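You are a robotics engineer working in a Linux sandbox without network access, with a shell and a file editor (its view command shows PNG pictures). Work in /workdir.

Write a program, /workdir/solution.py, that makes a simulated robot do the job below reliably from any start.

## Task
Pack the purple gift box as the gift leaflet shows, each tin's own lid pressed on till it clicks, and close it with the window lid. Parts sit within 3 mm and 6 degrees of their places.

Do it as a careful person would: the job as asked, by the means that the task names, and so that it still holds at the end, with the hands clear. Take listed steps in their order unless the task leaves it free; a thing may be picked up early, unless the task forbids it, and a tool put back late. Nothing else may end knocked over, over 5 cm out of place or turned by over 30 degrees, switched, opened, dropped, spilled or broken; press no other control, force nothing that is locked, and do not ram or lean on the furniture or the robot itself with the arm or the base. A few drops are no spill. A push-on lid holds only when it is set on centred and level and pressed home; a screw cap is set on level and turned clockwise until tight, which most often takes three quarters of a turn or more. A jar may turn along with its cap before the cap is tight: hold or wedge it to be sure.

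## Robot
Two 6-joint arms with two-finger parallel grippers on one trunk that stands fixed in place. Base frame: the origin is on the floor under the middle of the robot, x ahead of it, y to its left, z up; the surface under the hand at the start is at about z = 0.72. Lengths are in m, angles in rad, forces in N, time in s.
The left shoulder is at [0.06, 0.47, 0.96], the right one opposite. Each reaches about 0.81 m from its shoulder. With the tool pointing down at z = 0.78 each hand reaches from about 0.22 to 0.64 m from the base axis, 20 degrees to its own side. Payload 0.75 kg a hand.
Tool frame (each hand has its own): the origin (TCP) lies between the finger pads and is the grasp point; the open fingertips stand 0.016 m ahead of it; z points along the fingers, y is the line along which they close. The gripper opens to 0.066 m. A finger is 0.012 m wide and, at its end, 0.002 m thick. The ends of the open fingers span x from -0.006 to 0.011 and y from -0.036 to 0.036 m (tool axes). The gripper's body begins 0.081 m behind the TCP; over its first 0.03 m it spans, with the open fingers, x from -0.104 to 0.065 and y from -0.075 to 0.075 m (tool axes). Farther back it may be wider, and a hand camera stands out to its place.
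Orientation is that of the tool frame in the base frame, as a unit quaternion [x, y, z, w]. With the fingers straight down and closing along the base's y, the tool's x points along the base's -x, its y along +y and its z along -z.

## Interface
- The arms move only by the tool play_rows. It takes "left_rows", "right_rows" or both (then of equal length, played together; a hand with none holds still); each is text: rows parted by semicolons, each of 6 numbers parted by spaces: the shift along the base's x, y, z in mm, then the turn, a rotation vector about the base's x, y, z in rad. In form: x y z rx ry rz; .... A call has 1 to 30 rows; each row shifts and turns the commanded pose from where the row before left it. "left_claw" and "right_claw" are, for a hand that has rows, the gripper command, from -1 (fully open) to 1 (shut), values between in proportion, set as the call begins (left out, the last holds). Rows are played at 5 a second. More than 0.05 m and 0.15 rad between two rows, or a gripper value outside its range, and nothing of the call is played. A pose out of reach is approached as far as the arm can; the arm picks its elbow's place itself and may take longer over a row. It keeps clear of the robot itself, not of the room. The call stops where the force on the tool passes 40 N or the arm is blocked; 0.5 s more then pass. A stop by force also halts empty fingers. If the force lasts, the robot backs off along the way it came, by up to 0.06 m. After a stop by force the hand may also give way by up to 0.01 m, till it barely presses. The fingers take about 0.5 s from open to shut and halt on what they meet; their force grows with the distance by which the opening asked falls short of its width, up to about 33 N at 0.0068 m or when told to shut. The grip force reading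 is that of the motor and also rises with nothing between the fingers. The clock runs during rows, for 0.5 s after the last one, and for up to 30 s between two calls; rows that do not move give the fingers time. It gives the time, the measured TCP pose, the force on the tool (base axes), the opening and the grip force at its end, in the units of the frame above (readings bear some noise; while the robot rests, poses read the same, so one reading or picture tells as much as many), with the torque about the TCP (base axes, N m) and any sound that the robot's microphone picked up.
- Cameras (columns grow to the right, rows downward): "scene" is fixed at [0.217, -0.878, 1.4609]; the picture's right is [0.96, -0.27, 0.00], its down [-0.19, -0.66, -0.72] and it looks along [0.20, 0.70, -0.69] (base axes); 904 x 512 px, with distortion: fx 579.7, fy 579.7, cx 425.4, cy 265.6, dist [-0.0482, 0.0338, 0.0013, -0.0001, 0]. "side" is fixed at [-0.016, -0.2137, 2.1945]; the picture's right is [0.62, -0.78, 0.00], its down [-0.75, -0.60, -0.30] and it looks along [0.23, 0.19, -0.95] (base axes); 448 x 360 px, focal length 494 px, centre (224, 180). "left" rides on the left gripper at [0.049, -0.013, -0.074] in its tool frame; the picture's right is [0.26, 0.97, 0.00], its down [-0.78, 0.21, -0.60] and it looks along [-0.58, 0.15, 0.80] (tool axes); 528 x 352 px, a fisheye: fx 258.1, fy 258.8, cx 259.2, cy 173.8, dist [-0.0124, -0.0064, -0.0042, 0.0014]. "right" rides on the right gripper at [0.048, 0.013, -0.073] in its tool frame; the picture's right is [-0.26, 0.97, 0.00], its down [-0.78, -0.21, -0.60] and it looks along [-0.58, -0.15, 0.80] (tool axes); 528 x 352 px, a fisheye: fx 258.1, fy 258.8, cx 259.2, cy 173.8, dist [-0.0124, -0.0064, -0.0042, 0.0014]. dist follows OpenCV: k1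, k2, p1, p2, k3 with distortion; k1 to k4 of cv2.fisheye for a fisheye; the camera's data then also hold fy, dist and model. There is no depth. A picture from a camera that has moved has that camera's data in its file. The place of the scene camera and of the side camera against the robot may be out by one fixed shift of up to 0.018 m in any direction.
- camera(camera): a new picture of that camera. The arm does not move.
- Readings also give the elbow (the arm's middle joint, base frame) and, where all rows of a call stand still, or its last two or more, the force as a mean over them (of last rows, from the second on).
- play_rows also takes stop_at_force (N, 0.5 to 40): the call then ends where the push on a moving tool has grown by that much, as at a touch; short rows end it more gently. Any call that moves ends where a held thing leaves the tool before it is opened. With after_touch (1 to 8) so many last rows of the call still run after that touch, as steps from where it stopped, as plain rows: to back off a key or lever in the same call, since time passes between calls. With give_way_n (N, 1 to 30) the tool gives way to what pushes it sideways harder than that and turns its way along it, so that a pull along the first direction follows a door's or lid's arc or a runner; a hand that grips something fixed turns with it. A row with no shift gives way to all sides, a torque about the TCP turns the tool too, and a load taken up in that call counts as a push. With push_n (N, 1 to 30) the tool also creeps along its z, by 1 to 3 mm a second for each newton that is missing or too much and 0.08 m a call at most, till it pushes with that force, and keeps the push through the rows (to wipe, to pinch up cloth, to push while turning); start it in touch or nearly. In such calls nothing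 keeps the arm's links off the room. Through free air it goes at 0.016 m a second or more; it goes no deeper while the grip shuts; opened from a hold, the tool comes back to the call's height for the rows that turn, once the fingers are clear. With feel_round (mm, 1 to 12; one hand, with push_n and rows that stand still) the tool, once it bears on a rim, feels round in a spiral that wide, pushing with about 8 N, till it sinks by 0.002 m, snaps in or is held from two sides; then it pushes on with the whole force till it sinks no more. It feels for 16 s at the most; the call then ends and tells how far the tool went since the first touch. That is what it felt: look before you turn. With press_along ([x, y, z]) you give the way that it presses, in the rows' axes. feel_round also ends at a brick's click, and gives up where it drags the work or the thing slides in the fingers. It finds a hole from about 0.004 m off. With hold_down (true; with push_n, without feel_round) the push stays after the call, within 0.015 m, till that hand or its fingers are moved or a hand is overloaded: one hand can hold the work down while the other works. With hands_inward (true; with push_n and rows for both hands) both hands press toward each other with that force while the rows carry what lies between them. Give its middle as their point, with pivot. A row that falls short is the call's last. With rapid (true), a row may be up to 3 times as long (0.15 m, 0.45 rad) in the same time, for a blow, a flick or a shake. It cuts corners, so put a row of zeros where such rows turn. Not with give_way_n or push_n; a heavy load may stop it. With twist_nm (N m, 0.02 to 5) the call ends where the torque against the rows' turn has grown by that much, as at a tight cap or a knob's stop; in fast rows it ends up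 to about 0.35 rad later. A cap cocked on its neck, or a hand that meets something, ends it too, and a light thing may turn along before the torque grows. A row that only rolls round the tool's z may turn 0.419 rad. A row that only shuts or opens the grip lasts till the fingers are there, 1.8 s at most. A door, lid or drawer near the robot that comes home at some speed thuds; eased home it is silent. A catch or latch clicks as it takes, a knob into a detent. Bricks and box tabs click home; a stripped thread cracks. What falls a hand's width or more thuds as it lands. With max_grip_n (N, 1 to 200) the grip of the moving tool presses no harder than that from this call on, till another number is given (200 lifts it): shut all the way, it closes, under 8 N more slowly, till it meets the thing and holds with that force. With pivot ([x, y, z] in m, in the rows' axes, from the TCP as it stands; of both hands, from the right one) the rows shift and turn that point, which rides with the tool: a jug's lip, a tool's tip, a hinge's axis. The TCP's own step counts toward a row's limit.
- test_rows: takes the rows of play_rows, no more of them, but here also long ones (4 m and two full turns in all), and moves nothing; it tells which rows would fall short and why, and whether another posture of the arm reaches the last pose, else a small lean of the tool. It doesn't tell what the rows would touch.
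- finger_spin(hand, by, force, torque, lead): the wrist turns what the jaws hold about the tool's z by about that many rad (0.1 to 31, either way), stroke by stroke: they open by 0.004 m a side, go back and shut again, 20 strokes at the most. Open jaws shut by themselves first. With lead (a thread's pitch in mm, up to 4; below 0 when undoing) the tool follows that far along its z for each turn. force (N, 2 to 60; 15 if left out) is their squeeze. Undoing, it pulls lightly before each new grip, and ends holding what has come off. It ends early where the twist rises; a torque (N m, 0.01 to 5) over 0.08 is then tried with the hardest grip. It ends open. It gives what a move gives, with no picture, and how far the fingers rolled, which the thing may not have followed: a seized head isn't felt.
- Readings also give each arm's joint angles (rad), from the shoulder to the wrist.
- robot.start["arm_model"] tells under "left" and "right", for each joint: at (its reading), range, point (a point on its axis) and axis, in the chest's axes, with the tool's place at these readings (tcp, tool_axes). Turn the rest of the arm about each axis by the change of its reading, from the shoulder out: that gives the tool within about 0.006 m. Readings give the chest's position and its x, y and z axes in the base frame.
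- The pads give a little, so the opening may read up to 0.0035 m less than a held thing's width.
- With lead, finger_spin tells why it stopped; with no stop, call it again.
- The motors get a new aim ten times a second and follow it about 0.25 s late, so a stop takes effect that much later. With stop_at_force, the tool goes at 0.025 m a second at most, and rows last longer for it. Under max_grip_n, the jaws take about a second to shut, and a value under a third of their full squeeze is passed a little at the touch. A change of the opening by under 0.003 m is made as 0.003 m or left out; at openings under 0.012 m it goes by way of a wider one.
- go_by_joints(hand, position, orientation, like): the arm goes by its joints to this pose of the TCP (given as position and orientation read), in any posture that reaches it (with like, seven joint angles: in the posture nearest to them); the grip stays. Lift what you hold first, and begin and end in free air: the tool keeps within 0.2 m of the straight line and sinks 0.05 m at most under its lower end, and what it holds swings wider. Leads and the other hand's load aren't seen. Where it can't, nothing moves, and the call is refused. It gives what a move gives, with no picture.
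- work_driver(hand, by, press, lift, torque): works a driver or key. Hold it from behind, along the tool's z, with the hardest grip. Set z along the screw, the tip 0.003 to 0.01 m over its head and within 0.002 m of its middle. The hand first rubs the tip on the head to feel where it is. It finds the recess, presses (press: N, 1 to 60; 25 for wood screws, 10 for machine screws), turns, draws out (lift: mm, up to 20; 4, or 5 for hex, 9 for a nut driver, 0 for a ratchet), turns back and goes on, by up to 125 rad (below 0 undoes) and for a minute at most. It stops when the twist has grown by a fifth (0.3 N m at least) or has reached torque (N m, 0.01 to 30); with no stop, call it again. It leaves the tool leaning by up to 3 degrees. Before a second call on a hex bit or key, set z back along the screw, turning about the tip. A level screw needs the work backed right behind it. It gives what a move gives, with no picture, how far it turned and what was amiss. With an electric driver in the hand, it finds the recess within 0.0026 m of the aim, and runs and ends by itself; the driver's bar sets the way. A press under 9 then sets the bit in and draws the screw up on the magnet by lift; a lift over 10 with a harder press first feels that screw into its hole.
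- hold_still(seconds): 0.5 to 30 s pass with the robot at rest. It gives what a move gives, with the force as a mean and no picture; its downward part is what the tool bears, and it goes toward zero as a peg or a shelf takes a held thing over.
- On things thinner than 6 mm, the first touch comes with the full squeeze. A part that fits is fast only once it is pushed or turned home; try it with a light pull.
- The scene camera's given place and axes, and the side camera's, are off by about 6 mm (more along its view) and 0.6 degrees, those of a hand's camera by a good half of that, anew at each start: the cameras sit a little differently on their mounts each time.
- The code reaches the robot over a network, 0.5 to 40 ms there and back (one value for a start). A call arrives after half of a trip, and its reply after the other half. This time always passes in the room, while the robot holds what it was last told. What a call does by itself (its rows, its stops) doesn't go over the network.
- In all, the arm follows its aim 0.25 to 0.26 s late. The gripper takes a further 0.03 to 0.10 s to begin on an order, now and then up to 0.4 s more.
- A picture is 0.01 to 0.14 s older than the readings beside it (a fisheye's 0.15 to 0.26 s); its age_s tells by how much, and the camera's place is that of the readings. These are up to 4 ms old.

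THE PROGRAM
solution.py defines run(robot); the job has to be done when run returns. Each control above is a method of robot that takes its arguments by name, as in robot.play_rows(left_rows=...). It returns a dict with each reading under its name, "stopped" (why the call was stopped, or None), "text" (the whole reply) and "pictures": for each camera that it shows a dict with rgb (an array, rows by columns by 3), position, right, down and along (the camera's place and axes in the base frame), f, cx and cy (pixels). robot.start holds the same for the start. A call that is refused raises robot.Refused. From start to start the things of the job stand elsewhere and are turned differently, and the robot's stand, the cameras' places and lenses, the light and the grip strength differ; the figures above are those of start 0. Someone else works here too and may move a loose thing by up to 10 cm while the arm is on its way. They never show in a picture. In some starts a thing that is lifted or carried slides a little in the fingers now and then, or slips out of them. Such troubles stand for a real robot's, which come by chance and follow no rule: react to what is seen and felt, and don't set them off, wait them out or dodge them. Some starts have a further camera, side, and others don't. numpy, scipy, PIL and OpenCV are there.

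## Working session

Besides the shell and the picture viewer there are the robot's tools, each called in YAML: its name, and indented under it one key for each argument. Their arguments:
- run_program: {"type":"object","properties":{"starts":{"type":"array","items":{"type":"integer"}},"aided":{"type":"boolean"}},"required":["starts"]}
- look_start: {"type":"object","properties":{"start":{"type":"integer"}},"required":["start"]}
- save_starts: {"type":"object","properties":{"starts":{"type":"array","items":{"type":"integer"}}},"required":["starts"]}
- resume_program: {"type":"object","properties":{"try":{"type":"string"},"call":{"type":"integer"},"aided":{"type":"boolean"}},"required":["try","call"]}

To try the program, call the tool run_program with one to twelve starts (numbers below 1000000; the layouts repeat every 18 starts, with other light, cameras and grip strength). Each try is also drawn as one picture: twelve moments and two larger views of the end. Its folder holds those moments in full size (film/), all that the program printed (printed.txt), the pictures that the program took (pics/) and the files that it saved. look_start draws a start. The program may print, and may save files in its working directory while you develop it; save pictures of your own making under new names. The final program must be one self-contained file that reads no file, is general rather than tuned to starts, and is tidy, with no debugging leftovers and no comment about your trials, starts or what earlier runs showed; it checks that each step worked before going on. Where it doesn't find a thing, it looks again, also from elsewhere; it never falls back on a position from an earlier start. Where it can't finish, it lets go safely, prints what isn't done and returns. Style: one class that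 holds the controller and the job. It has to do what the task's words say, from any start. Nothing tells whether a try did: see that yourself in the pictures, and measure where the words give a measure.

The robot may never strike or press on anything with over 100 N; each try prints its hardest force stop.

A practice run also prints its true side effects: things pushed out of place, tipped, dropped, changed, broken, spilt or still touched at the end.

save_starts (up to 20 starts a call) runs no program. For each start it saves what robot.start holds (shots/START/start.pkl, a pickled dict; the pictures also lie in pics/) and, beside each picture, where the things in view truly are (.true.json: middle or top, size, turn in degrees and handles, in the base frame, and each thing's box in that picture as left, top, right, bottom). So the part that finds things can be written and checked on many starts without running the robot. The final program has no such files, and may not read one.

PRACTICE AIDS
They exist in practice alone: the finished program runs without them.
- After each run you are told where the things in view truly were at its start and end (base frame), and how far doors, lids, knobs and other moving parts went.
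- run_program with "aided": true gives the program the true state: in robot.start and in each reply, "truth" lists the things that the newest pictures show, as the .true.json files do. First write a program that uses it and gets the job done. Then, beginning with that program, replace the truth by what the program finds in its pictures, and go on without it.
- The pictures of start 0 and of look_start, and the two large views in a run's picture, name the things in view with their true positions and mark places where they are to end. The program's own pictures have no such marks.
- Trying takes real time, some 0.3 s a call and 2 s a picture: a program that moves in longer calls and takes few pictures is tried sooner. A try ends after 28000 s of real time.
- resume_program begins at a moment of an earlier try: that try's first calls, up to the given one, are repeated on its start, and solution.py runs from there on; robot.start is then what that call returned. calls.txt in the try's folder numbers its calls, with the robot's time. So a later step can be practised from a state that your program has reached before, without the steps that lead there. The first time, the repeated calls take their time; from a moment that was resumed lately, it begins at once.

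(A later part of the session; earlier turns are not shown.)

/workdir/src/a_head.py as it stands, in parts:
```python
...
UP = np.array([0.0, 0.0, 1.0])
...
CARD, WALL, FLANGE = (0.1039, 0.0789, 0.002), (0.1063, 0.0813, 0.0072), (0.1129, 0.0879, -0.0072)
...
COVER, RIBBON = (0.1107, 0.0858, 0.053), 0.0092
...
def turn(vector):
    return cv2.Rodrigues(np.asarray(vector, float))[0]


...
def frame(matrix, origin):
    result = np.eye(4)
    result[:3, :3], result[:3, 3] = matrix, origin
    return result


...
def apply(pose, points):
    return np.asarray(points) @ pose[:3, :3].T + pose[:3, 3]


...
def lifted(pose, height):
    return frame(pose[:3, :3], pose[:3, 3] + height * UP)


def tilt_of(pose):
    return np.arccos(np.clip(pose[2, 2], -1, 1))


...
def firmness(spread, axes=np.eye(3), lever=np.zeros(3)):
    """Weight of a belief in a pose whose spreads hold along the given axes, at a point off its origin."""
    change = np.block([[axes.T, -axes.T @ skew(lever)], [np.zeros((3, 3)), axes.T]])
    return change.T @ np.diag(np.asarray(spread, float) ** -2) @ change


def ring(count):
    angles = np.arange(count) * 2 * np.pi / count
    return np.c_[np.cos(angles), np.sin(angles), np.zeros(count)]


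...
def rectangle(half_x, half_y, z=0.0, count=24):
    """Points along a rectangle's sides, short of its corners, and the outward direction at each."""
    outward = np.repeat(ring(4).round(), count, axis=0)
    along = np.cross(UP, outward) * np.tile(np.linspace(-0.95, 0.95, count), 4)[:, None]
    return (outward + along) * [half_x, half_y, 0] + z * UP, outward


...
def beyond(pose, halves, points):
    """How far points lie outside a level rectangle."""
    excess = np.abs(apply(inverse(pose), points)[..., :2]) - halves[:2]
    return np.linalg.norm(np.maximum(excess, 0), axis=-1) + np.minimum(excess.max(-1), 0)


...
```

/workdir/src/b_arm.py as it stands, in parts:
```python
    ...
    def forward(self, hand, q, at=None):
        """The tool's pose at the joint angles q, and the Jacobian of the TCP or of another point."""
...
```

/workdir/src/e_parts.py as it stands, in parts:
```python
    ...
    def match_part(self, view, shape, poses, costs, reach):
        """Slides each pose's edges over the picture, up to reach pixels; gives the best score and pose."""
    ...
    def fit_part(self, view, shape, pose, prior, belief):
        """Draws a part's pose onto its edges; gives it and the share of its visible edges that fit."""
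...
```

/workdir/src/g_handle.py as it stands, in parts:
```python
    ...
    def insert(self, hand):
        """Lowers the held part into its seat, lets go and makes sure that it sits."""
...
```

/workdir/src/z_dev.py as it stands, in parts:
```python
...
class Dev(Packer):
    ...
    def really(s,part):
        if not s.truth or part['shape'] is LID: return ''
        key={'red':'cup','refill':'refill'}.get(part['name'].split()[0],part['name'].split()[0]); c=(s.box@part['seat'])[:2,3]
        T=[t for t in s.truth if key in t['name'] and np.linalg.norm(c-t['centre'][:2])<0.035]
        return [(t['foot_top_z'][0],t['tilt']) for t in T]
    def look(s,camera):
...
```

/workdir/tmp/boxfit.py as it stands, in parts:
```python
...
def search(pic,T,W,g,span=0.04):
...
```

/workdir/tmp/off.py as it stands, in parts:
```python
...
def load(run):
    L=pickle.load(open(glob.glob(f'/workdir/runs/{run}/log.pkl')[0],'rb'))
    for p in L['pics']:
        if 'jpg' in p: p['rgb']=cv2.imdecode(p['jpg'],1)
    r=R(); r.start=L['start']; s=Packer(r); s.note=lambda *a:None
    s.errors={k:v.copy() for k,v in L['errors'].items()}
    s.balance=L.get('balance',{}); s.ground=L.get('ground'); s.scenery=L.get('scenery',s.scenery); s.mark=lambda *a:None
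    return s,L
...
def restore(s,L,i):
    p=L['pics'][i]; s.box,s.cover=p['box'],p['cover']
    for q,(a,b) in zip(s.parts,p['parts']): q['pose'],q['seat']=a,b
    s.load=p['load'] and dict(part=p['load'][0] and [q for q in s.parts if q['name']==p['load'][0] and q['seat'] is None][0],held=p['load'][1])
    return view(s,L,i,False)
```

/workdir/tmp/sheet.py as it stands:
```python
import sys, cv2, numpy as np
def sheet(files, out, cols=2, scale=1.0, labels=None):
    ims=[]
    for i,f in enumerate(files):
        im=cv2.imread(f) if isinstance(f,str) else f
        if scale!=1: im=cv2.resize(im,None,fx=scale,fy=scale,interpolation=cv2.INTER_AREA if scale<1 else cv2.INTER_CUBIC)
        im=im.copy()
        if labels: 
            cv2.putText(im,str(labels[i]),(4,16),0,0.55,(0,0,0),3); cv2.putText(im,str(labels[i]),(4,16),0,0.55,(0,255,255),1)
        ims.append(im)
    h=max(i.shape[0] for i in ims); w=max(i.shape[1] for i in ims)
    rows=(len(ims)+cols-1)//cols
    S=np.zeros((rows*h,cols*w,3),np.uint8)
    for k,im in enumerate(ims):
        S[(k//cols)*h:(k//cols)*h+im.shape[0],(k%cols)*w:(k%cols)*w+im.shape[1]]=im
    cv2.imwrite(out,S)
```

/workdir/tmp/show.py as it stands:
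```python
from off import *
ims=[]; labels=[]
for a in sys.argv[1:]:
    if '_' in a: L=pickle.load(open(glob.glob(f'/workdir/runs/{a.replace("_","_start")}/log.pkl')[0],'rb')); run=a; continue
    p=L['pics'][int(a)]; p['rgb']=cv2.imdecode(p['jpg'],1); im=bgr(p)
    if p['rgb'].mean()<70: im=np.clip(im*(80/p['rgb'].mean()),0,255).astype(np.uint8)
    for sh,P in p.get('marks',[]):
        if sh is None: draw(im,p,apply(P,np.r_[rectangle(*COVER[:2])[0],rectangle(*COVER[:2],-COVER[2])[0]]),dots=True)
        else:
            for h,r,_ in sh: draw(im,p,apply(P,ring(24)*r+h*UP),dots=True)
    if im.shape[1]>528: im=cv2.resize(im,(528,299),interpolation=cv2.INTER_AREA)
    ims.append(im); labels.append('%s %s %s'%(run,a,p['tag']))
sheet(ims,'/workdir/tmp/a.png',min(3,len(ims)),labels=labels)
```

View /workdir/tmp/a.png

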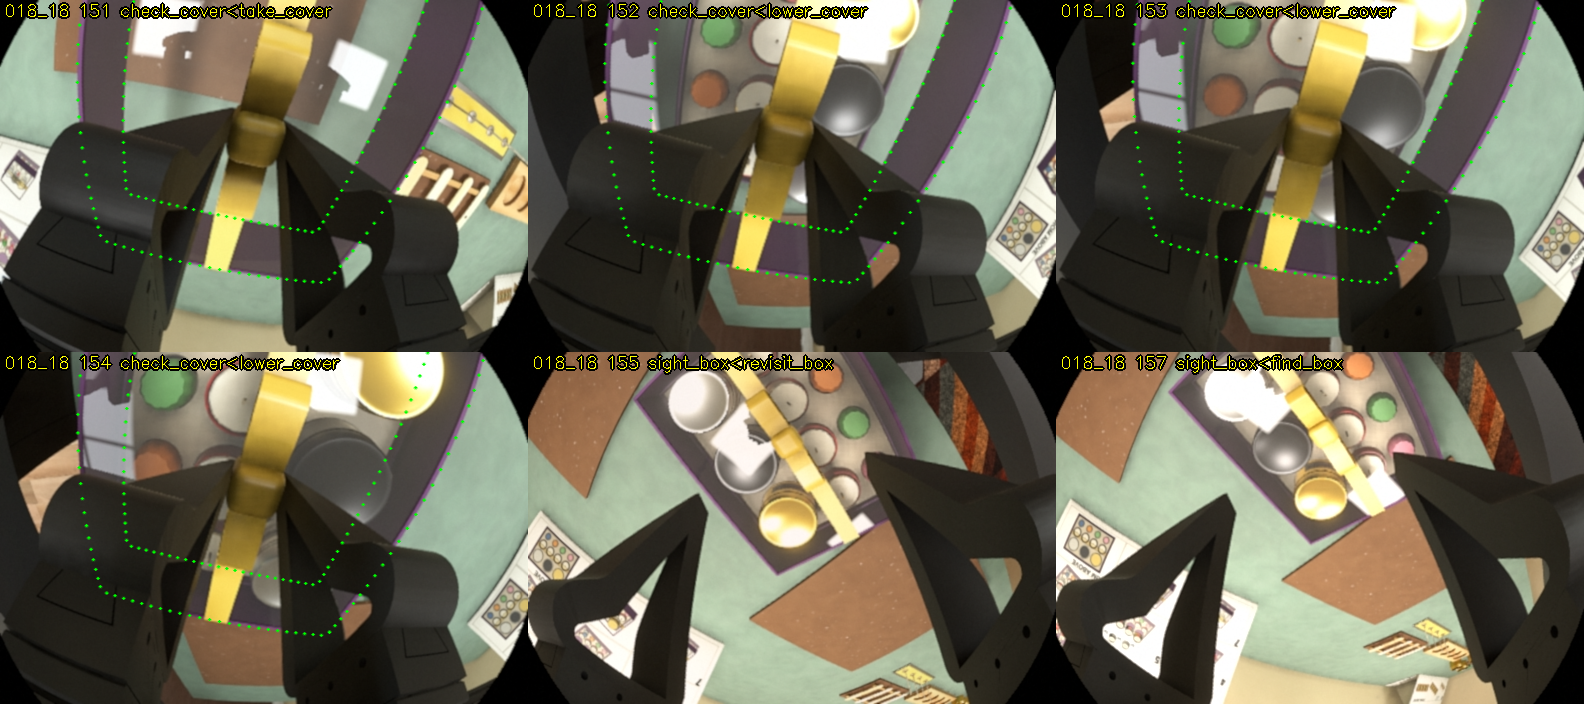

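```bash
cd /workdir && sed -n 780,880p runs/018_start25/log.txt | cut -c1-170; python3 tmp/show.py 018_25 206 207 212 213 214 215 217 219 222
```

```text
[1082]    press 3.6 [0.9 0.4 3.6] [-2.9 -3.3 15.4]
[1083]    press 6.6 [1.3 0.6 3.5] [-6.  -5.9 20.9]
[1084]    press 9.6 [2.2 1.6 3.4] [-3.8 -3.7 23.2]
[1084] !! None ['heard: snap']
[1084]    press 12.4 [2.4 1.4 2.5] [-3.6 -3.8 26.3]
[1098] pic 202 left sight_box<revisit_box
[1098] sight left 0.045 0.48 155 190 [0.7 0.8 1.4 3.  3.  1.8]
[1101] pic 203 left sight_cover<close
[1101]   cover 87 111 [ 2.2  1.8 -0.2  1.1  2.2 -9.9]
[1101] closed? [252.1 347.7   0.5] 0.0024919696008366054 -1.531593195456118
[1101] station 12.00 -> 3.82 of 312
[1101] pinch 0.92 right [105.3 -32.7  18. ] [-10.  90.   0.   0.   0.   0.]
[1113] pic 204 right station_box<close
[1113]   box 91 121 [ 0.6  1.2 -0.2 -0.1 -2.8  1.8]
[1117] pinch at [  3.    4.5  12.4  21.  -20.    7.6] [-5.0, -6.2, 24.0]
[1118] pinched 0.0025
[1131] pic 205 right sight_box<revisit_box
[1131] sight right 0.045 0.35 214 259 [  0.1  -0.5   0.2  12.8  -7.1 -15.3]
[1131] dragged [  2.3  -4.2   0.    0.    0.  -22.3]
[1131] station 2.83 -> 3.73 of 269
[1131] cover plan 6.62 0.62 0 3.141592653589793
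[1137] pull 0.8 0.09000000000000001 0.8499999999999999 0.0037396714555011064
[1146] pic 206 left pull_cover<close
[1150] pic 207 left pull_cover<close
[1157] pic 208 left sight_box<revisit_box
[1157] sight left 0.045 0.34 144 184 [ -2.1  -0.7   0.5  -4.8 -11.4  -1.8]
[1160] pic 209 left sight_cover<close
[1160]   cover 88 108 [-2.9 -1.2 -0.4 -3.8  4.4 39.5]
[1160] closed? [169.  259.7   0.1] 0.007177619766308421 -1.4680726204755261
[1160] station 2.79 -> 3.69 of 262
[1160] cover plan 0.6130092288270625 0.52 3.141592653589793 3.141592653589793
[1166] pic 210 left take_cover<close
[1166]   cover 47 57 [ 1.4 -0.9 -1.1 -1.3 -0.7 -1.1]
[1171] knot 0.0191 [-0.4  0.8 -0.3 -7.   1.2  2.3]
[1171] pic 211 left check_cover<take_cover
[1171]   cover 27 30 [ -0.6   0.    0.8   2.3 -13.5   4.5]
[1174] pic 212 left check_cover<take_cover
[1174]   cover 28 31 [ 0.1  0.1  0.1 -3.9 -4.9 -0.5]
[1182] pic 213 left check_cover<lower_cover
[1182]   cover 26 30 [-0.2 -0.2 -0.  -7.6  1.8 -6.6]
[1182]   box 0 117 [0. 0. 0. 0. 0. 0.]
[1184] pic 214 left check_cover<lower_cover
[1184]   cover 23 29 [  1.2  -0.5   0.7 -30.  -73.1   3. ]
[1184]   box 0 118 [0. 0. 0. 0. 0. 0.]
[1188]   at 12 [  2.5  -3.7  13.  -24.3 -11.4  17.3]
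[1190]    sink 3: 0.5 [6.7, -8.4, 24.0]
[1190] pic 215 left check_cover<lower_cover
[1190]   cover 0 27 [0. 0. 0. 0. 0. 0.]
[1190]   down [  3.4  -4.2  24.6 -24.6 -15.7  14.1]
[1192] pic 216 left check_cover<lower_cover
[1192]   cover 0 27 [0. 0. 0. 0. 0. 0.]
[1192]   box 0 100 [0. 0. 0. 0. 0. 0.]
[1197]   at 12 [  1.6  -2.8  10.7 -17.9 -15.4  -2.5]
[1198]    sink 3: 0.0 [-7.0, 10.5, 20.5]
[1198] pic 217 left check_cover<lower_cover
[1198]   cover 0 27 [0. 0. 0. 0. 0. 0.]
[1198]   down [  1.8  -3.   22.8 -17.2 -15.9  -2.9]
[1199] pic 218 left check_cover<lower_cover
[1199]   cover 0 27 [0. 0. 0. 0. 0. 0.]
[1199]   box 0 90 [0. 0. 0. 0. 0. 0.]
[1205]   at 12 [  2.3  -2.8  10.3 -14.1 -10.9  -9.2]
[1206]    sink 3: 0.0 [-1.7, -1.7, 19.1]
[1206] pic 219 left check_cover<lower_cover
[1206]   cover 0 27 [0. 0. 0. 0. 0. 0.]
[1206]   down [  3.7  -3.6  22.4 -15.1 -17.7 -12.6]
[1208] pic 220 left check_cover<lower_cover
[1208]   cover 0 27 [0. 0. 0. 0. 0. 0.]
[1208]   box 0 105 [0. 0. 0. 0. 0. 0.]
[1213]   at 12 [  0.2  -2.6   9.7 -14.   -9.5  -0.4]
[1214]    sink 3: 0.3 [1.5, -5.2, 18.9]
[1214] pic 221 left check_cover<lower_cover
[1214]   cover 0 27 [0. 0. 0. 0. 0. 0.]
[1214]   down [  0.6  -3.1  21.4 -17.5 -10.4   2.5]
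[1229] pic 222 right sight_box<revisit_box
[1229] sight right 0.045 0.28 118 216 [  45.1  -46.2    0.5    9.2  -10.9 -190.4]
[1229] sight right 0.15 0.28 118 216 [  45.1  -46.2    0.5    9.2  -10.9 -190.4]
[1229] pic 223 scene find_box<revisit_box
[1229] find 0.34 [483. -93.] 168.31402702117276
[1231] pic 224 right sight_box<find_box
[1231] sight right 0.045 0.25 93 223 [  9.7   0.6   1.8 -12.3  -8.4 -39.9]
[1231] sight right 0.15 0.31 15 174 [-19.2  46.6   4.1  -6.5 -41.1 405.4]
[1232] pic 225 right find_box<revisit_box
[1232] find 0.27 [489. -51.] -168.76766117359426
[1234] pic 226 right find_box<revisit_box
[1234] find 0.35 [453. -42.] -164.18399881254766
[1236] pic 227 right sight_box<find_box
[1236] sight right 0.045 0.26 38 238 [  9.8 -18.8   4.1 111.8  12.2 -91.5]
[1236] sight right 0.15 0.26 38 238 [  9.8 -18.8   4.1 111.8  12.2 -91.5]
[1237] pic 228 right find_box<revisit_box
[1237] find 0.20 [504. -42.] -168.76766117359418
[1240] pic 229 right find_box<revisit_box
[1240] find 0.14 [519. -36.] -173.35132353464078
[1243] pic 230 right find_box<revisit_box
[1243] find 0.31 [420. -36.] -173.35132353464078
[1245] pic 231 right sight_box<find_box
[1245] sight right 0.045 0.26 14 186 [ 36.4 -10.9 -17.7 -33.5 -72.8  54. ]
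[1245] sight right 0.15 0.26 14 186 [ 36.4 -10.9 -17.7 -33.5 -72.8  54. ]
[1245] MISHAP the gift box is not to be seen
[1249] pic 232 right sight_box<revisit_box
[1249] sight right 0.045 0.24 19 233 [20.6  0.8  1.8 19.4 -4.1 54. ]
[1249] sight right 0.15 0.25 120 209 [  73.8  -54.3    0.5   11.   -10.3 -351.8]
```

View /workdir/tmp/a.png

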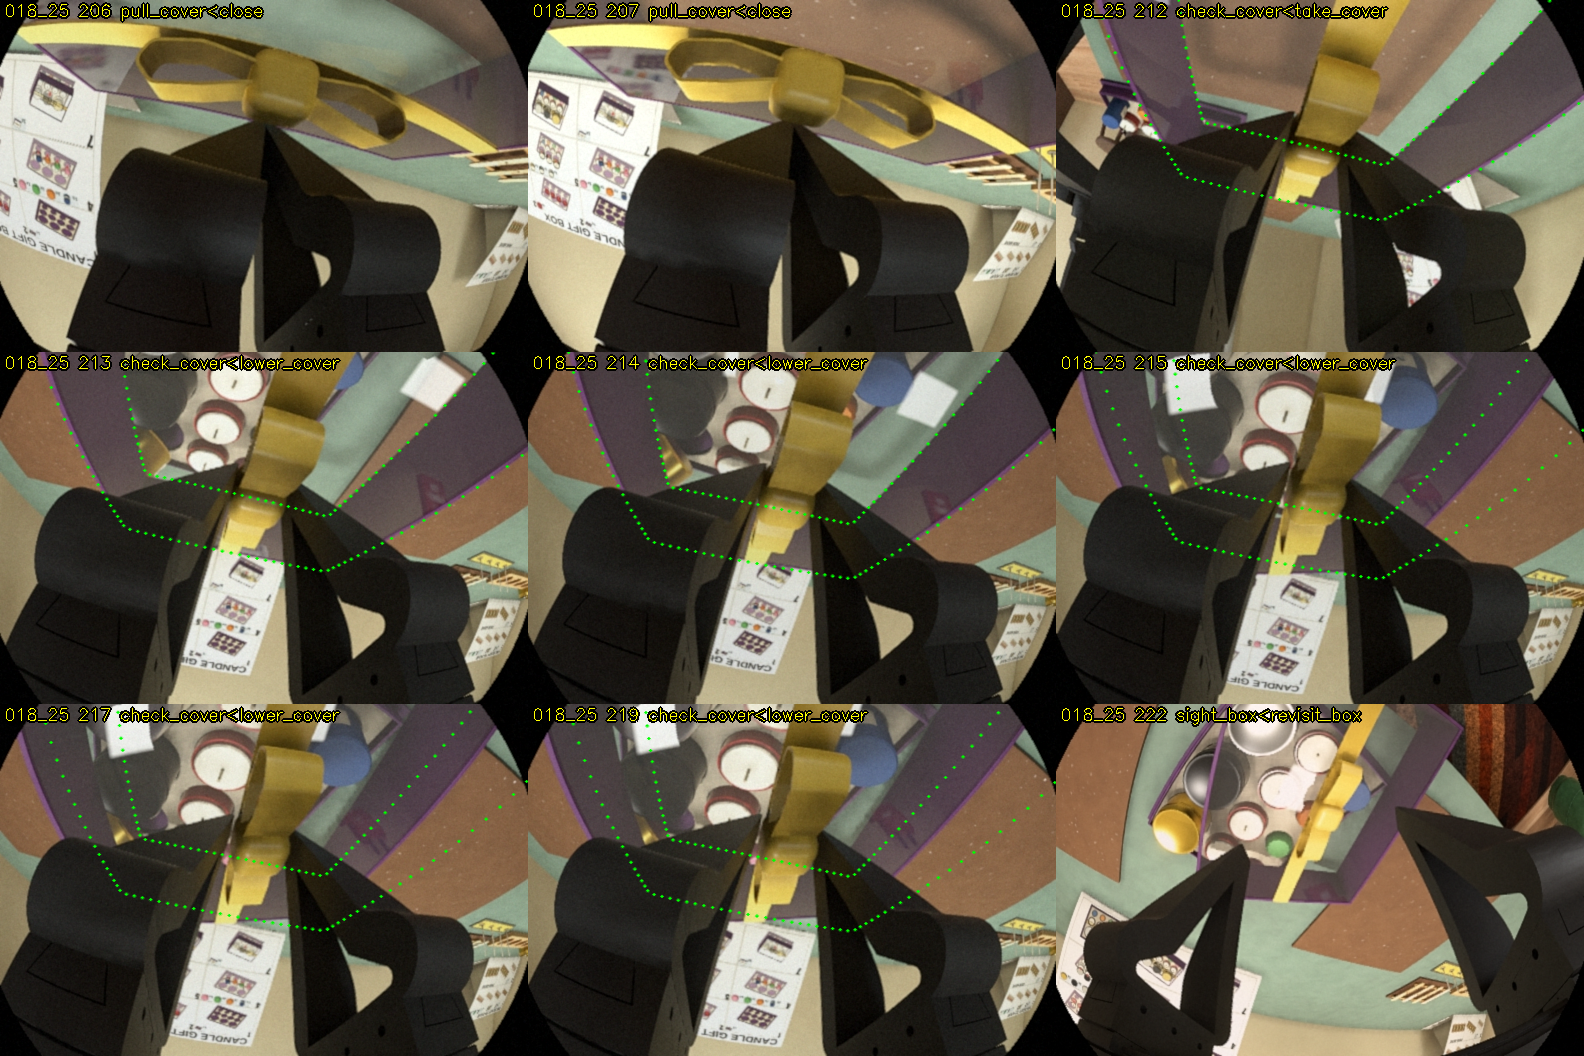

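```bash
cd /workdir && cat > tmp/f1.py <<'E'
from off import *
s,L=load('018_start25')
v=restore(s,L,212); held=s.load['held']
for m in L['moves']:
    if 1174<=m[4]['clock']<=1185:
        a,b=m[1],m[3]
        print(m[4]['clock'],m[4]['left_force'])
        for q in np.linspace(a,b,8):
            P=s.forward('left',q+s.errors['left'][:6])[0]@held
            pts=apply(P,rectangle(*COVER[:2],-COVER[2])[0])
            over=beyond(s.box,FLANGE,pts)<0
            print('   ',P[:3,3]*1000,'tilt %.2f'%tilt_of(P),'low %.0f'%(pts[:,2].min()*1000), 'over box', over.any() and round(pts[over,2].min()*1000))
E
cd tmp && python3 f1.py; cd ..; python3 tmp/sumry.py 018 | uniq -f1 | cut -c1-230
```

```text
1176.7 [12.6, -4.9, -3.7]
    [617.2  214.72 833.92] tilt 0.01 low 780 over box False
    [601.87 209.58 836.66] tilt 0.01 low 782 over box False
    [584.34 206.03 838.67] tilt 0.02 low 783 over box False
    [564.7  204.18 839.89] tilt 0.02 low 785 over box False
    [543.05 204.11 840.28] tilt 0.02 low 785 over box False
    [519.51 205.9  839.8 ] tilt 0.01 low 785 over box False
    [494.19 209.63 838.41] tilt 0.01 low 784 over box False
    [467.21 215.35 836.12] tilt 0.01 low 782 over box False
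1182.0 [-10.8, 22.1, 0.7]
    [467.21 215.35 836.12] tilt 0.01 low 782 over box False
    [469.32 181.83 828.55] tilt 0.14 low 757 over box False
    [470.99 148.09 821.89] tilt 0.25 low 737 over box 750
    [471.96 113.26 817.14] tilt 0.32 low 727 over box 733
    [471.48  76.71 815.19] tilt 0.34 low 728 over box 728
    [468.37  38.24 816.88] tilt 0.29 low 730 over box 730
    [461.23  -1.77 822.88] tilt 0.19 low 746 over box 746
    [448.65 -42.34 833.7 ] tilt 0.03 low 778 over box 778
1184.0 [0.5, -0.4, 7.5]
    [448.65 -42.34 833.7 ] tilt 0.03 low 778 over box 778
    [449.18 -42.98 831.18] tilt 0.02 low 776 over box 776
    [449.68 -43.63 828.66] tilt 0.02 low 773 over box 773
    [450.16 -44.27 826.14] tilt 0.01 low 771 over box 771
    [450.61 -44.92 823.62] tilt 0.01 low 769 over box 769
    [451.04 -45.57 821.1 ] tilt 0.02 low 767 over box 767
    [451.44 -46.22 818.58] tilt 0.02 low 763 over box 763
    [451.81 -46.87 816.06] tilt 0.03 low 760 over box 760
== 018_start18
53 L 0.00 foot 5.1 t0.00 s0.69 | -0.6,-1.1,15(0.6) 0.1,-0.1,5(0.7) -2.4,-0.8,-178(0.7) | at 2.1,-0.9,0.6 d 4.1 193/227 red cup [1. 0.] 0.74 [(0.725, 0)]
58 L 0.00 foot 7.7 t0.00 s0.67 | -0.2,-0.5,-1(0.6) -0.2,0.5,5(0.7) 0.0,-0.2,-14(0.7) | at 0.9,-0.8,1.4 d 0.3 239/284 red cup [0.7 0.2] 0.76 [(0.725, 0)]
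63 L 0.15 foot 7.6 t0.00 s0.71 | 0.1,-0.2,-5(0.6) 0.1,-0.3,9(0.6) -1.4,-0.9,-108(0.6) | at -0.4,-3.0,3.0 d 1.0 203/262 red cup [0.8 0.1] 0.73 [(0.725, 0)]
73 L 0.42 foot 6.2 t0.00 s0.73 | 0.2,-1.2,6(0.6) -0.1,-0.9,-2(0.6) -0.3,0.3,-12(0.6) | at 0.3,-0.2,0.7 d 2.2 109/150 red cup [ 0.6 -0.4] 0.69 [(0.725, 0)]
78 L 0.00 foot 3.9 t0.19 s0.79 | 0.1,-0.9,-8(0.6) -0.3,0.0,-58(0.6) 0.0,0.0,0(0.7) | at 1.8,-0.9,-0.4 d 1.5 174/217 refill [-0.8 0.3] 0.72 [(0.728, 0)]
83 L 0.00 foot 6.7 t0.00 s0.77 | -1.3,-0.1,-15(0.7) 0.3,0.0,1(0.7) -0.7,0.2,-11(0.7) | at -0.8,-0.1,-0.9 d 4.6 226/280 refill [-0.7 -0.5] 0.77 [(0.728, 0)]
88 L 0.15 foot 5.8 t0.00 s0.65 | -1.0,-0.1,-20(0.7) 1.7,-1.7,84(0.7) -0.9,1.1,-80(0.7) | at 3.1,-2.7,5.2 d -2.5 210/267 refill [-1.5 -0.8] 0.51 [(0.727, 21)]
93 L 0.42 foot 6.6 t0.00 s0.73 | -0.8,0.1,-29(0.7) 0.8,-0.1,6(0.7) -0.5,0.1,-5(0.6) | at 0.6,1.4,-1.0 d 3.7 120/169 refill [-0.3 1.4] 0.69 [(0.728, 0)]
98 R 0.00 foot 6.0 t0.00 s0.59 | -0.3,0.3,4(0.4) -0.4,0.2,-4(0.4) 0.5,-0.3,-6(0.5) | at 1.2,1.1,1.6 d 0.0 201/243 pink melt [-0.1 1.6] 0.67 [(0.725, 0)]
103 R 0.00 foot 5.9 t0.00 s0.60 | -2.4,0.3,-2(0.3) -0.2,-0.3,-10(0.3) 0.7,-0.2,79(0.4) | at -0.9,-0.3,0.6 d 0.5 176/241 green melt [0.6 1.3] 0.60 [(0.725, 0)]
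108 R -0.30 foot -0.8 t0.00 s0.70 | 0.3,-0.7,2(0.7) -1.2,-2.0,-85(0.4) 0.3,-0.6,-3(0.4) | at -0.7,0.7,1.2 d -0.1 109/132 orange melt [-0.3 0.5] 0.63 [(0.725, 0)]
113 R -0.15 foot 7.4 t0.00 s0.64 | -1.8,-0.9,-18(0.6) 0.0,0.4,1(0.6) -0.0,-0.2,-2(0.6) | at -0.2,-1.3,0.8 d 5.5 109/130 blue tube [1.2 0.7] 0.63 [(0.725, 0)]
118 R 0.15 foot 7.9 t0.00 s0.73 | 0.2,-0.4,-3(0.7) 0.1,0.3,9(0.7) -0.1,-0.1,3(0.8) | at 0.4,-0.1,-1.5 d 5.0 58/94 gold tin [-1.3 0.6] 0.77 [(0.725, 0)]
123 R -0.15 foot -0.2 t0.00 s0.76 | -1.7,-0.0,-33(0.8) -0.7,0.1,-10(0.8) 0.1,0.2,-4(0.8) | at -0.5,0.5,-1.3 d 3.3 115/162 black tin [-1.2 0.2] 0.75 [(0.725, 0)]
128 R 0.00 foot 8.3 t0.00 s0.66 | 0.1,0.1,-9(0.6) 0.2,-0.2,10(0.6) 0.1,-0.4,-2(0.6) | at -1.0,1.5,-0.4 d 6.9 105/158 silver tin [-0.5 -0.9] 0.66 [(0.725, 0)]
133 R 0.15 foot 5.5 t0.00 s0.59 | -1.6,0.1,6(0.5) -0.8,-0.1,-11(0.8) 0.1,0.3,-7(0.7) | at 0.9,-0.6,0.2 d 0.9 52/90 gold lid [ 0.3 -0.1] 0.74
139 R 0.00 foot 6.6 t0.00 s0.60 | -0.9,-1.0,-3(0.6) 0.5,-0.4,-4(0.7) -0.1,0.1,4(0.7) | at 0.0,0.0,0.4 d 7.2 80/115 black lid [-0. -1.7] 0.63
145 R 0.00 foot 5.3 t0.00 s0.77 | -1.4,-0.4,-4(0.7) 0.0,-1.0,-28(0.7) 0.6,-0.4,-6(0.8) | at -0.3,0.4,0.4 d 9.5 75/116 silver lid [0. 0.] 0.70
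163 MISHAP the gift box is not to be seen
217 real 861
== 018_start25
53 R 0.15 foot 5.6 t0.27 s0.69 | -1.2,-1.6,-6(0.7) 0.0,0.1,-3(0.7) -0.7,-0.0,-77(0.6) | at -0.1,1.2,1.6 d 2.2 129/185 red cup [-0.7 0.8] 0.74 [(0.725, 0)]
61 R 0.15 foot 1.5 t0.00 s0.74 | 0.5,-0.4,-0(0.7) 0.0,-0.1,-6(0.6) -1.4,1.1,-64(0.6) | at 0.0,0.2,0.0 d 3.5 185/258 red cup [-0.7 0.4] 0.72 [(0.725, 0)]
69 R 0.15 foot 1.4 t0.00 s0.74 | 0.1,-0.5,-2(0.7) -0.2,0.0,0(0.6) 0.2,-0.1,2(0.7) | at 2.4,2.1,2.3 d -1.1 260/322 red cup [-3.7 -3.7] 0.68 [(0.724, 12)]
69 MISHAP the red cup doesn't sit in its place
76 R 0.00 foot 9.9 t0.24 s0.72 | 1.4,-0.6,32(0.7) -0.1,0.5,3(0.7) -0.3,-0.2,13(0.7) | at -0.9,-1.4,-0.9 d 3.8 264/330 red cup [ 0.6 -0.6] 0.76 [(0.725, 0)]
84 R 0.15 foot 1.5 t0.00 s0.74 | -0.2,-0.3,-1(0.7) -0.0,-0.2,0(0.7) -1.9,-0.7,-181(0.7) | at 1.8,1.4,2.5 d 2.7 233/285 red cup [-0.2 -0.5] 0.72 [(0.725, 0)]
92 R 0.15 foot 0.4 t0.00 s0.69 | -0.8,0.4,-20(0.6) 1.0,-1.4,81(0.6) -1.3,1.4,-89(0.6) | at 0.8,1.8,3.0 d 1.3 104/171 refill [-2.1 -0.1] 0.82 [(0.728, 0)]
100 R 0.15 foot -1.7 t0.00 s0.71 | -2.8,-0.7,-24(0.6) 0.3,-0.6,-3(0.6) -0.1,0.1,2(0.7) | at 0.2,1.2,0.3 d 0.9 202/264 refill [-0.2 -1.1] 0.82 [(0.728, 0)]
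108 R 0.15 foot -0.0 t0.00 s0.67 | -0.7,0.0,-17(0.6) 0.5,-0.0,-2(0.6) -0.3,0.0,-4(0.7) | at 0.4,0.3,0.4 d 2.2 231/296 refill [-0.7 -0.3] 0.78 [(0.728, 0)]
116 R 0.15 foot 0.2 t0.00 s0.74 | -0.5,0.2,-17(0.6) -0.0,-0.1,-0(0.6) -0.2,-0.1,-4(0.7) | at -1.0,-0.1,-0.4 d 1.9 224/269 refill [-1. -0.3] 0.79 [(0.728, 0)]
121 R 0.30 foot 6.0 t0.00 s0.63 | -0.6,0.2,6(0.6) 0.1,-0.1,-5(0.5) -0.3,0.1,-2(0.6) | at 1.7,-0.3,1.0 d 2.8 66/104 pink melt [ 0.1 -1.2] 0.62 [(0.725, 0)]
126 R 0.15 foot 6.0 t0.00 s0.57 | -0.4,-0.3,8(0.4) 0.5,-0.1,3(0.4) -0.1,-0.2,6(0.5) | at 0.2,-1.8,0.2 d 1.3 122/186 green melt [-0.4 -1. ] 0.59 [(0.725, 0)]
135 R 0.00 foot 6.6 t0.00 s0.48 | -0.0,0.3,14(0.4) 0.2,0.2,12(0.4) -0.2,-0.2,-9(0.5) | at -0.7,0.2,0.9 d 1.1 135/222 orange melt [-0.5 -1. ] 0.62 [(0.725, 0)]
140 R 0.00 foot 7.0 t0.00 s0.67 | -1.3,0.1,-9(0.6) -0.4,0.4,-2(0.6) -0.1,-0.2,-14(0.7) | at 0.5,-0.9,0.1 d 1.3 194/231 blue tube [-1. 0.2] 0.68 [(0.725, 0)]
145 R 0.00 foot 1.5 t0.00 s0.71 | 0.1,-0.1,-7(0.7) -0.3,0.3,-1(0.7) -0.0,-0.0,-5(0.7) | at 2.5,0.5,2.5 d 0.7 83/116 gold tin [-0.1 -0.1] 0.73 [(0.725, 0)]
150 R 0.00 foot 6.3 t0.00 s0.75 | -1.0,0.7,-17(0.6) 0.6,-1.3,-49(0.7) 0.3,0.1,64(0.7) | at 0.7,1.1,0.2 d 5.5 122/181 black tin [-1. -1.1] 0.76 [(0.725, 0)]
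155 R 0.42 foot 7.3 t0.00 s0.66 | -0.2,-1.0,-8(0.6) 1.0,-0.1,22(0.6) -0.0,-0.0,-0(0.7) | at 0.9,1.1,1.4 d 2.8 99/140 silver tin [-1.7 -0.9] 0.65 [(0.725, 0)]
160 R 0.00 foot 5.0 t0.00 s0.75 | -0.2,-1.0,10(0.7) -0.1,1.0,-3(0.7) -0.2,0.2,5(0.6) | at 0.5,-1.0,-1.3 d 9.9 60/97 gold lid [-0.4 -0.3] 0.69
170 R 0.00 foot 6.3 t0.00 s0.57 | 0.1,0.7,-10(0.5) 1.8,-2.0,-69(0.6) 0.7,0.8,16(0.6) | at 1.0,1.0,1.6 d 2.2 124/186 black lid [ 0. -0.9] 0.57
171 MISHAP the black lid didn't click
178 R 0.00 foot 32.8 t0.00 s0.62 | -1.0,-0.5,10(0.5) 0.5,0.1,-1(0.5) 0.0,-0.3,0(0.5) | at -0.4,-0.7,-1.1 d 11.0 110/166 black lid [1.9 0.7] 0.63
184 R 0.00 foot 5.0 t0.00 s0.81 | -0.5,-0.5,-7(0.7) -0.1,-0.6,-3(0.7) 0.6,-0.0,1(0.7) | at -1.3,1.3,-0.0 d 1.1 131/170 silver lid [-0.4 -1.6] 0.73
185 MISHAP the silver lid didn't click
192 R 0.00 foot 35.0 t0.00 s0.83 | 0.4,-0.2,10(0.8) -0.1,0.3,5(0.7) -1.9,0.0,-171(0.7) | at -0.4,-0.9,-0.9 d 7.0 122/166 silver lid [-0.3 1.1] 0.77
193 MISHAP the silver lid didn't click
200 R 0.00 foot 33.9 t0.00 s0.69 | 3.7,0.6,28(0.6) -1.2,-0.4,-9(0.7) -0.4,-0.6,-42(0.7) | at -1.5,-2.0,-0.9 d 2.1 121/165 silver lid [-0.3 0.3] 0.76
231 MISHAP the gift box is not to be seen
286 real 1322
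```

```bash
cd /workdir && cat > tmp/f2.py <<'E'
from off import *
import re
for run in sys.argv[1:]:
    s,L=load(run); lines=open(f'/workdir/runs/{run}/log.txt').read().split('\n')
    for i,p in enumerate(L['pics']):
        if p['tag']=='check_load<insert':
            name=p['load'][0]; key={'red':'cup'}.get(name.split()[0],name.split()[0])
            k=[j for j,l in enumerate(lines) if re.search(r'pic %d '%i,l)][0]
            sk=[];j=k-2
            while 'sink' in lines[j]: sk.insert(0,re.sub(r'.*sink (\d+): (\S+) .*, (\S+)\]',r'\1:\2(\3)',lines[j])); j-=1
            def tr(p):
                P=p['marks'][0][1]
                T=[t for t in p['truth'] if key in t['name'] and np.linalg.norm(P[:2,3]-t['centre'][:2])<0.03] if 'lid' not in name else []
                return 'est z %.1f tilt %2.0f '%((P[2,3]-.725)*1000,np.degrees(tilt_of(P)))+(' true %.0f/%d'%((T[0]['centre'][2]-(T[0]['foot_top_z'][1]-T[0]['foot_top_z'][0])/2-.725)*1000,T[0]['tilt']) if T else '')
            h=[q for q in L['pics'][:i] if q['tag']=='check_load<hover'][-1]
            print(i,name,'| hover',tr(h),'| down',tr(p),'|',lines[j].split('] ')[-1].strip()[-6:],' '.join(sk),lines[k-1].split()[-1])
E
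cd tmp && python3 f2.py 018_start18 018_start25; python3 - <<'E'
import pickle
L=pickle.load(open('/workdir/runs/018_start18/log.pkl','rb'))
for t in L['pics'][87]['truth'][:8]: print(t)
E
```

```text
52 red cup | hover est z 27.3 tilt  1  true 26/0 | down est z 3.8 tilt 11  true -1/8 | , 4.4] 3:2.1(4.1) 6:3.7(6.7) 4.1
57 red cup | hover est z 27.6 tilt  1  true 25/0 | down est z 7.6 tilt  1  true 3/2 | , 3.6] 3:0.6(6.8) 0.3
62 red cup | hover est z 27.1 tilt  1  true 24/1 | down est z 7.4 tilt  7  true 1/8 | , 6.0] 3:1.2(8.7) 6:2.9(11.1) 1.0
72 red cup | hover est z 30.0 tilt  1  true 29/1 | down est z 4.7 tilt  1  true 2/1 | , 2.4] 3:1.7(4.8) 6:1.9(6.0) 2.2
77 refill | hover est z 41.8 tilt  3  true 39/4 | down est z 15.2 tilt  1  true 13/3 | , 5.0] 3:0.1(6.7) 1.5
82 refill | hover est z 39.3 tilt  1  true 38/1 | down est z 12.3 tilt  1  true 11/0 | , 3.5] 3:2.5(3.0) 6:2.7(7.5) 4.6
87 refill | hover est z 38.7 tilt  5  true 37/1 | down est z 17.1 tilt  6  true 14/5 | , 3.3] 3:1.6(3.1) 6:1.6(6.9) -2.5
92 refill | hover est z 36.6 tilt  1  true 35/2 | down est z 13.2 tilt  0  true 11/1 | , 3.2] 3:1.7(5.5) 6:1.7(7.4) 3.7
97 pink melt | hover est z 29.7 tilt  0  true 31/0 | down est z 4.9 tilt  1  true 5/1 | , 3.9] 3:0.6(6.7) 0.0
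102 green melt | hover est z 31.6 tilt  1  true 31/1 | down est z 5.9 tilt  4  true 5/4 | , 6.5] 3:0.1(7.5) 0.5
107 orange melt | hover est z 32.1 tilt  5  true 31/1 | down est z 7.2 tilt  0  true 5/5 | , 4.5] 3:0.2(10.0) -0.1
112 blue tube | hover est z 30.1 tilt  0  true 27/1 | down est z 2.0 tilt  0  true -1/1 | , 4.8] 3:3.9(4.0) 6:5.3(6.3) 9:5.3(11.9) 5.5
117 gold tin | hover est z 31.7 tilt  0  true 31/0 | down est z 1.7 tilt  0  true 1/0 | , 3.1] 3:2.5(3.9) 6:2.6(7.0) 5.0
122 black tin | hover est z 32.5 tilt  1  true 33/2 | down est z 3.0 tilt  0  true 3/2 | , 2.8] 3:0.9(4.3) 3.3
127 silver tin | hover est z 30.2 tilt  1  true 29/1 | down est z 1.5 tilt  0  true 1/0 | , 3.0] 3:1.3(7.2) 6:5.4(4.8) 9:5.6(9.0) 6.9
132 gold lid | hover est z 62.4 tilt  1  | down est z 38.9 tilt  1  | , 3.5] 3:0.0(3.8) 0.9
138 black lid | hover est z 66.1 tilt  1  | down est z 31.3 tilt  0  | , 3.9] 3:3.2(3.4) 6:6.3(4.8) 9:6.6(7.5) 7.2
144 silver lid | hover est z 63.5 tilt  2  | down est z 30.7 tilt  1  | , 4.0] 3:1.5(5.4) 6:6.3(4.8) 9:8.0(6.8) 12:9.0(9.0) 9.5
52 red cup | hover est z 33.3 tilt  1  true 31/1 | down est z 4.8 tilt  4  true 2/4 | , 5.4] 3:1.9(5.7) 6:2.8(7.8) 2.2
60 red cup | hover est z 34.1 tilt  1  true 31/1 | down est z 1.9 tilt  4  true 1/2 | , 3.3] 3:2.5(6.0) 6:2.6(10.1) 3.5
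68 red cup | hover est z 32.4 tilt  0  true 30/1 | down est z 8.4 tilt  1  true 6/1 | , 4.6] 3:0.1(9.3) -1.1
75 red cup | hover est z 28.9 tilt  0  true 25/4 | down est z 2.9 tilt  1  true 1/3 | , 2.8] 3:1.3(6.3) 6:1.9(8.8) 3.8
83 red cup | hover est z 32.2 tilt  0  true 30/1 | down est z 5.2 tilt 11  true -2/11 | , 7.2] 3:1.2(10.1) 6:4.1(10.5) 9:4.2(15.4) 2.7
91 refill | hover est z 38.1 tilt  5  true 37/1 | down est z 11.9 tilt  6  true 11/4 | , 3.3] 3:3.0(4.3) 6:3.3(7.8) 1.3
99 refill | hover est z 39.6 tilt  1  true 39/0 | down est z 15.8 tilt  0  true 15/1 | , 3.5] 3:0.2(6.6) 0.9
107 refill | hover est z 34.3 tilt  0  true 34/1 | down est z 14.5 tilt  1  true 15/0 | , 3.3] 3:1.4(8.0) 6:1.6(9.9) 2.2
115 refill | hover est z 36.5 tilt  0  true 35/1 | down est z 14.9 tilt  1  true 15/1 | , 3.9] 3:0.5(8.1) 1.9
120 pink melt | hover est z 30.9 tilt  0  true 31/1 | down est z 4.6 tilt  1  true 4/1 | , 3.7] 3:1.8(3.9) 6:2.9(6.0) 2.8
125 green melt | hover est z 28.8 tilt  1  true 29/0 | down est z 5.8 tilt  0  true 5/1 | , 3.3] 3:0.4(4.9) 1.3
134 orange melt | hover est z 32.2 tilt  0  true 32/2 | down est z 4.9 tilt  1  true 5/2 | , 5.8] 3:1.0(8.2) 1.1
139 blue tube | hover est z 32.2 tilt  0  true 32/0 | down est z 5.3 tilt  1  true 5/0 | , 3.6] 3:0.4(6.6) 1.3
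144 gold tin | hover est z 34.3 tilt  1  true 33/0 | down est z 6.0 tilt  1  true 5/1 | , 2.5] 3:1.8(3.1) 6:2.2(3.9) 0.7
149 black tin | hover est z 34.7 tilt  3  true 34/1 | down est z 1.2 tilt  3  true 0/3 | , 3.6] 3:2.2(3.0) 6:4.3(5.4) 9:4.7(6.0) 5.5
154 silver tin | hover est z 34.5 tilt  0  true 33/2 | down est z 4.8 tilt  1  true 3/2 | , 3.2] 3:2.5(4.9) 6:3.2(9.3) 2.8
159 gold lid | hover est z 62.4 tilt  0  | down est z 28.7 tilt  0  | , 3.3] 3:3.0(3.6) 6:7.2(3.8) 9:7.4(7.3) 12:7.6(8.6) 9.9
169 black lid | hover est z 65.9 tilt  4  | down est z 36.1 tilt  1  | , 7.3] 3:1.7(6.5) 6:2.8(8.4) 2.2
177 black lid | hover est z 62.7 tilt  1  | down est z 28.4 tilt  0  | , 4.6] 3:1.9(5.0) 6:5.1(4.4) 9:8.2(4.5) 12:8.9(6.1) 11.0
183 silver lid | hover est z 58.8 tilt  1  | down est z 38.7 tilt  0  | , 4.7] 3:0.1(7.7) 1.1
191 silver lid | hover est z 62.1 tilt  1  | down est z 32.7 tilt 10  | , 2.6] 3:2.2(6.1) 6:4.5(5.4) 9:5.1(9.7) 7.0
199 silver lid | hover est z 65.3 tilt  1  | down est z 37.9 tilt  2  | , 2.9] 3:0.3(8.0) 2.1
{'name': 'purple gift box', 'centre': [0.325, -0.04, 0.73], 'size': [0.226, 0.176, 0.02], 'yaw': -104.0, 'tilt': 0, 'foot_top_z': [0.72, 0.74]}
{'name': 'gold gift candle', 'centre': [0.443, -0.395, 0.745], 'size': [0.056, 0.056, 0.039], 'yaw': -90.0, 'tilt': 0, 'foot_top_z': [0.726, 0.765]}
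{'name': 'black gift candle', 'centre': [0.319, -0.49, 0.739], 'size': [0.056, 0.056, 0.039], 'yaw': -24.0, 'tilt': 0, 'foot_top_z': [0.72, 0.759]}
{'name': 'silver gift candle', 'centre': [0.548, -0.405, 0.745], 'size': [0.056, 0.056, 0.039], 'yaw': 174.0, 'tilt': 0, 'foot_top_z': [0.726, 0.765]}
{'name': 'red tea light cup', 'centre': [0.295, -0.111, 0.733], 'size': [0.041, 0.041, 0.017], 'yaw': -73.0, 'tilt': 0, 'foot_top_z': [0.725, 0.742]}
{'name': 'tea light refill', 'centre': [0.386, 0.367, 0.74], 'size': [0.036, 0.036, 0.028], 'yaw': -26.0, 'tilt': 0, 'foot_top_z': [0.726, 0.754]}
{'name': 'red tea light cup', 'centre': [0.32, -0.012, 0.733], 'size': [0.041, 0.041, 0.017], 'yaw': -51.0, 'tilt': 0, 'foot_top_z': [0.725, 0.742]}
{'name': 'tea light refill', 'centre': [0.309, -0.066, 0.755], 'size': [0.036, 0.036, 0.028], 'yaw': 96.0, 'tilt': 5, 'foot_top_z': [0.739, 0.771]}
```

```bash
cd /workdir && cat > tmp/f3.py <<'E'
from off import *
import re
for run in sys.argv[1:]:
    s,L=load(run)
    for i,p in enumerate(L['pics']):
        if p['tag']=='insert<pack':
            v=restore(s,L,i); name=L['pics'][i-1]['load'][0]
            P=p['marks'][0][1]
            part=min([q for q in s.parts if q['name']==name and q['seat'] is None],key=lambda q:np.linalg.norm(q['pose'][:3,3]-P[:3,3]))
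            sh=part['shape']; P=frame(np.eye(3),P[:3,3])
            lv=s.match_part(v,sh,[P],[0],6)[0]
            res=[]
            for t in (0.12,0.25,0.4):
                poses=[]
                for a in ring(10):
                    R=turn(a*t); top=P[:3,3]+(sh.height+sh.radius*np.sin(t))*UP
                    poses.append(frame(R,top-sh.height*R[:,2]))
                res.append(s.match_part(v,sh,poses,[0]*10,26)[0])
            res.append(s.match_part(v,sh,[lifted(P,.007)],[0],26)[0])
            f,share=s.fit_part(v,sh,P,P,firmness([0.01,0.01,0.01,0.2,0.2,0.001],lever=sh.height*UP))
            print(i,name,'%.2f'%lv,np.array(res)-lv,'free fit z %.1f tilt %.0f share %.2f'%((f[2,3]-P[2,3])*1000,np.degrees(tilt_of(f)),share))
E
cd tmp && python3 f3.py 018_start18 018_start25; cd ..; python3 tmp/show.py 018_18 83 88 018_25 170 171 184 192; sed -n 622,640p runs/018_start25/log.txt | cut -c1-120
```

```text
53 red cup 0.74 [0.04 0.02 0.04 0.03] free fit z 1.9 tilt 2 share 0.45
58 red cup 0.76 [ 0.03  0.02  0.01 -0.01] free fit z 3.2 tilt 4 share 0.57
63 red cup 0.73 [ 0.01 -0.    0.05  0.01] free fit z 2.0 tilt 1 share 0.60
73 red cup 0.68 [ 0.   -0.07 -0.03 -0.02] free fit z 1.4 tilt 1 share 0.56
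78 refill 0.74 [ 0.04  0.02 -0.03 -0.04] free fit z 3.6 tilt 3 share 0.92
83 refill 0.77 [ 0.05  0.05  0.01 -0.05] free fit z 1.7 tilt 1 share 0.89
88 refill 0.51 [0.05 0.16 0.2  0.05] free fit z 0.7 tilt 5 share 0.51
93 refill 0.70 [-0.01 -0.05 -0.04  0.04] free fit z 1.5 tilt 1 share 0.75
98 pink melt 0.67 [-0.   -0.03 -0.1  -0.08] free fit z -2.0 tilt 1 share 0.83
103 green melt 0.61 [-0.   -0.02 -0.06 -0.02] free fit z -2.9 tilt 3 share 0.73
108 orange melt 0.64 [0.01 0.03 0.01 0.  ] free fit z -2.0 tilt 3 share 0.96
113 blue tube 0.65 [-0.02  0.02  0.01 -0.08] free fit z 2.6 tilt 2 share 0.71
118 gold tin 0.77 [-0.06 -0.09 -0.17 -0.17] free fit z 0.8 tilt 0 share 0.87
123 black tin 0.76 [ 0.   -0.06 -0.11 -0.06] free fit z 1.5 tilt 3 share 0.67
128 silver tin 0.63 [-0.06 -0.12 -0.19 -0.12] free fit z -0.0 tilt 0 share 0.81
133 gold lid 0.74 [ 0.02 -0.12 -0.19 -0.1 ] free fit z -0.6 tilt 5 share 0.75
139 black lid 0.61 [ 0.   -0.08 -0.12 -0.08] free fit z 0.9 tilt 4 share 0.71
145 silver lid 0.73 [-0.09 -0.21 -0.28 -0.24] free fit z -2.3 tilt 1 share 0.97
53 red cup 0.74 [ 0.03 -0.02  0.01 -0.01] free fit z 1.9 tilt 1 share 0.67
61 red cup 0.72 [0.08 0.04 0.06 0.04] free fit z 2.3 tilt 0 share 0.60
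69 red cup 0.66 [0.03 0.09 0.12 0.02] free fit z 0.4 tilt 2 share 0.35
76 red cup 0.76 [ 0.   -0.01 -0.   -0.02] free fit z -0.8 tilt 1 share 0.51
84 red cup 0.71 [0.06 0.01 0.02 0.01] free fit z 1.0 tilt 3 share 0.56
92 refill 0.80 [ 0.04  0.   -0.   -0.04] free fit z 0.3 tilt 5 share 0.79
100 refill 0.82 [-0.01 -0.04 -0.03 -0.09] free fit z 0.1 tilt 3 share 0.86
108 refill 0.79 [-0.   -0.02 -0.01 -0.07] free fit z 1.5 tilt 1 share 0.75
116 refill 0.79 [-0.01 -0.03 -0.01 -0.1 ] free fit z 1.3 tilt 2 share 0.77
121 pink melt 0.63 [-0.01 -0.08 -0.08 -0.06] free fit z -1.9 tilt 1 share 0.80
126 green melt 0.60 [-0.01 -0.07 -0.09 -0.04] free fit z -2.5 tilt 3 share 0.69
135 orange melt 0.62 [-0.   -0.03 -0.06  0.  ] free fit z -0.4 tilt 4 share 0.70
140 blue tube 0.69 [-0.06 -0.05  0.01 -0.07] free fit z 2.3 tilt 0 share 0.72
145 gold tin 0.73 [-0.03 -0.04 -0.1  -0.06] free fit z 0.8 tilt 0 share 0.84
150 black tin 0.78 [-0.   -0.07 -0.11 -0.09] free fit z 0.8 tilt 3 share 0.80
155 silver tin 0.67 [-0.08 -0.05 -0.18 -0.13] free fit z -0.4 tilt 0 share 0.71
160 gold lid 0.71 [-0.02 -0.05 -0.17 -0.15] free fit z 0.6 tilt 4 share 0.78
170 black lid 0.55 [ 0.06  0.02 -0.07 -0.01] free fit z 0.7 tilt 6 share 0.65
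178 black lid 0.62 [ 0.01 -0.1  -0.13 -0.11] free fit z -1.6 tilt 3 share 0.71
184 silver lid 0.74 [ 0.01 -0.07 -0.1  -0.14] free fit z 0.7 tilt 7 share 0.86
192 silver lid 0.77 [ 0.06 -0.06 -0.19 -0.08] free fit z -2.0 tilt 4 share 0.81
200 silver lid 0.76 [-0.03 -0.16 -0.21 -0.19] free fit z -2.7 tilt 1 share 0.93
[912]   box 93 120 [-0.6 -0.2 -0.6 -0.1 -0.2 -7.4]
[915]    press -9.6 [ 1.6  0.6 12.6] [0.5 0.3 7.8]
[916]    press -6.6 [ 2.3  1.  11.9] [2.1 0.4 9.5]
[916]    press -3.6 [ 2.5  1.2 11.6] [ 4.7  3.9 18.5]
[917]    press -0.6 [ 2.6  1.1 11.4] [ 4.5  2.8 20.5]
[918]    press 2.4 [ 2.7  1.1 11.4] [ 3.2  2.1 24. ]
[918]    press 5.0 [ 2.9  1.2 11.5] [ 4.7  1.4 25.4]
[919]    press 7.3 [ 3.   1.3 11.3] [ 3.5  1.7 28.5]
[920]    press 9.0 [ 3.   1.5 11.3] [ 3.1  1.9 29.4]
[921]    press 10.5 [ 3.   1.5 11.3] [ 5.4  2.5 32.4]
[921]    press 11.5 [ 2.9  1.4 11.4] [ 5.7  3.9 29.6]
[922]    press 13.0 [ 2.9  1.5 11.5] [ 6.1  4.4 31.9]
[923]    press 14.0 [ 2.9  1.4 11.4] [ 8.2  4.6 30.9]
[924]    press 15.2 [ 2.7  1.4 11.4] [ 8.5  6.7 31.6]
[924]    press 16.3 [ 2.6  1.4 11.4] [ 8.7  4.3 32.7]
[925]    press 17.3 [ 2.6  1.4 11.3] [11.   7.4 32.2]
[926]    press 18.3 [ 2.3  1.4 11.3] [12.   5.6 34.1]
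[928] MISHAP the black lid didn't click
[934] pic 172 right sight_box<revisit_box
```

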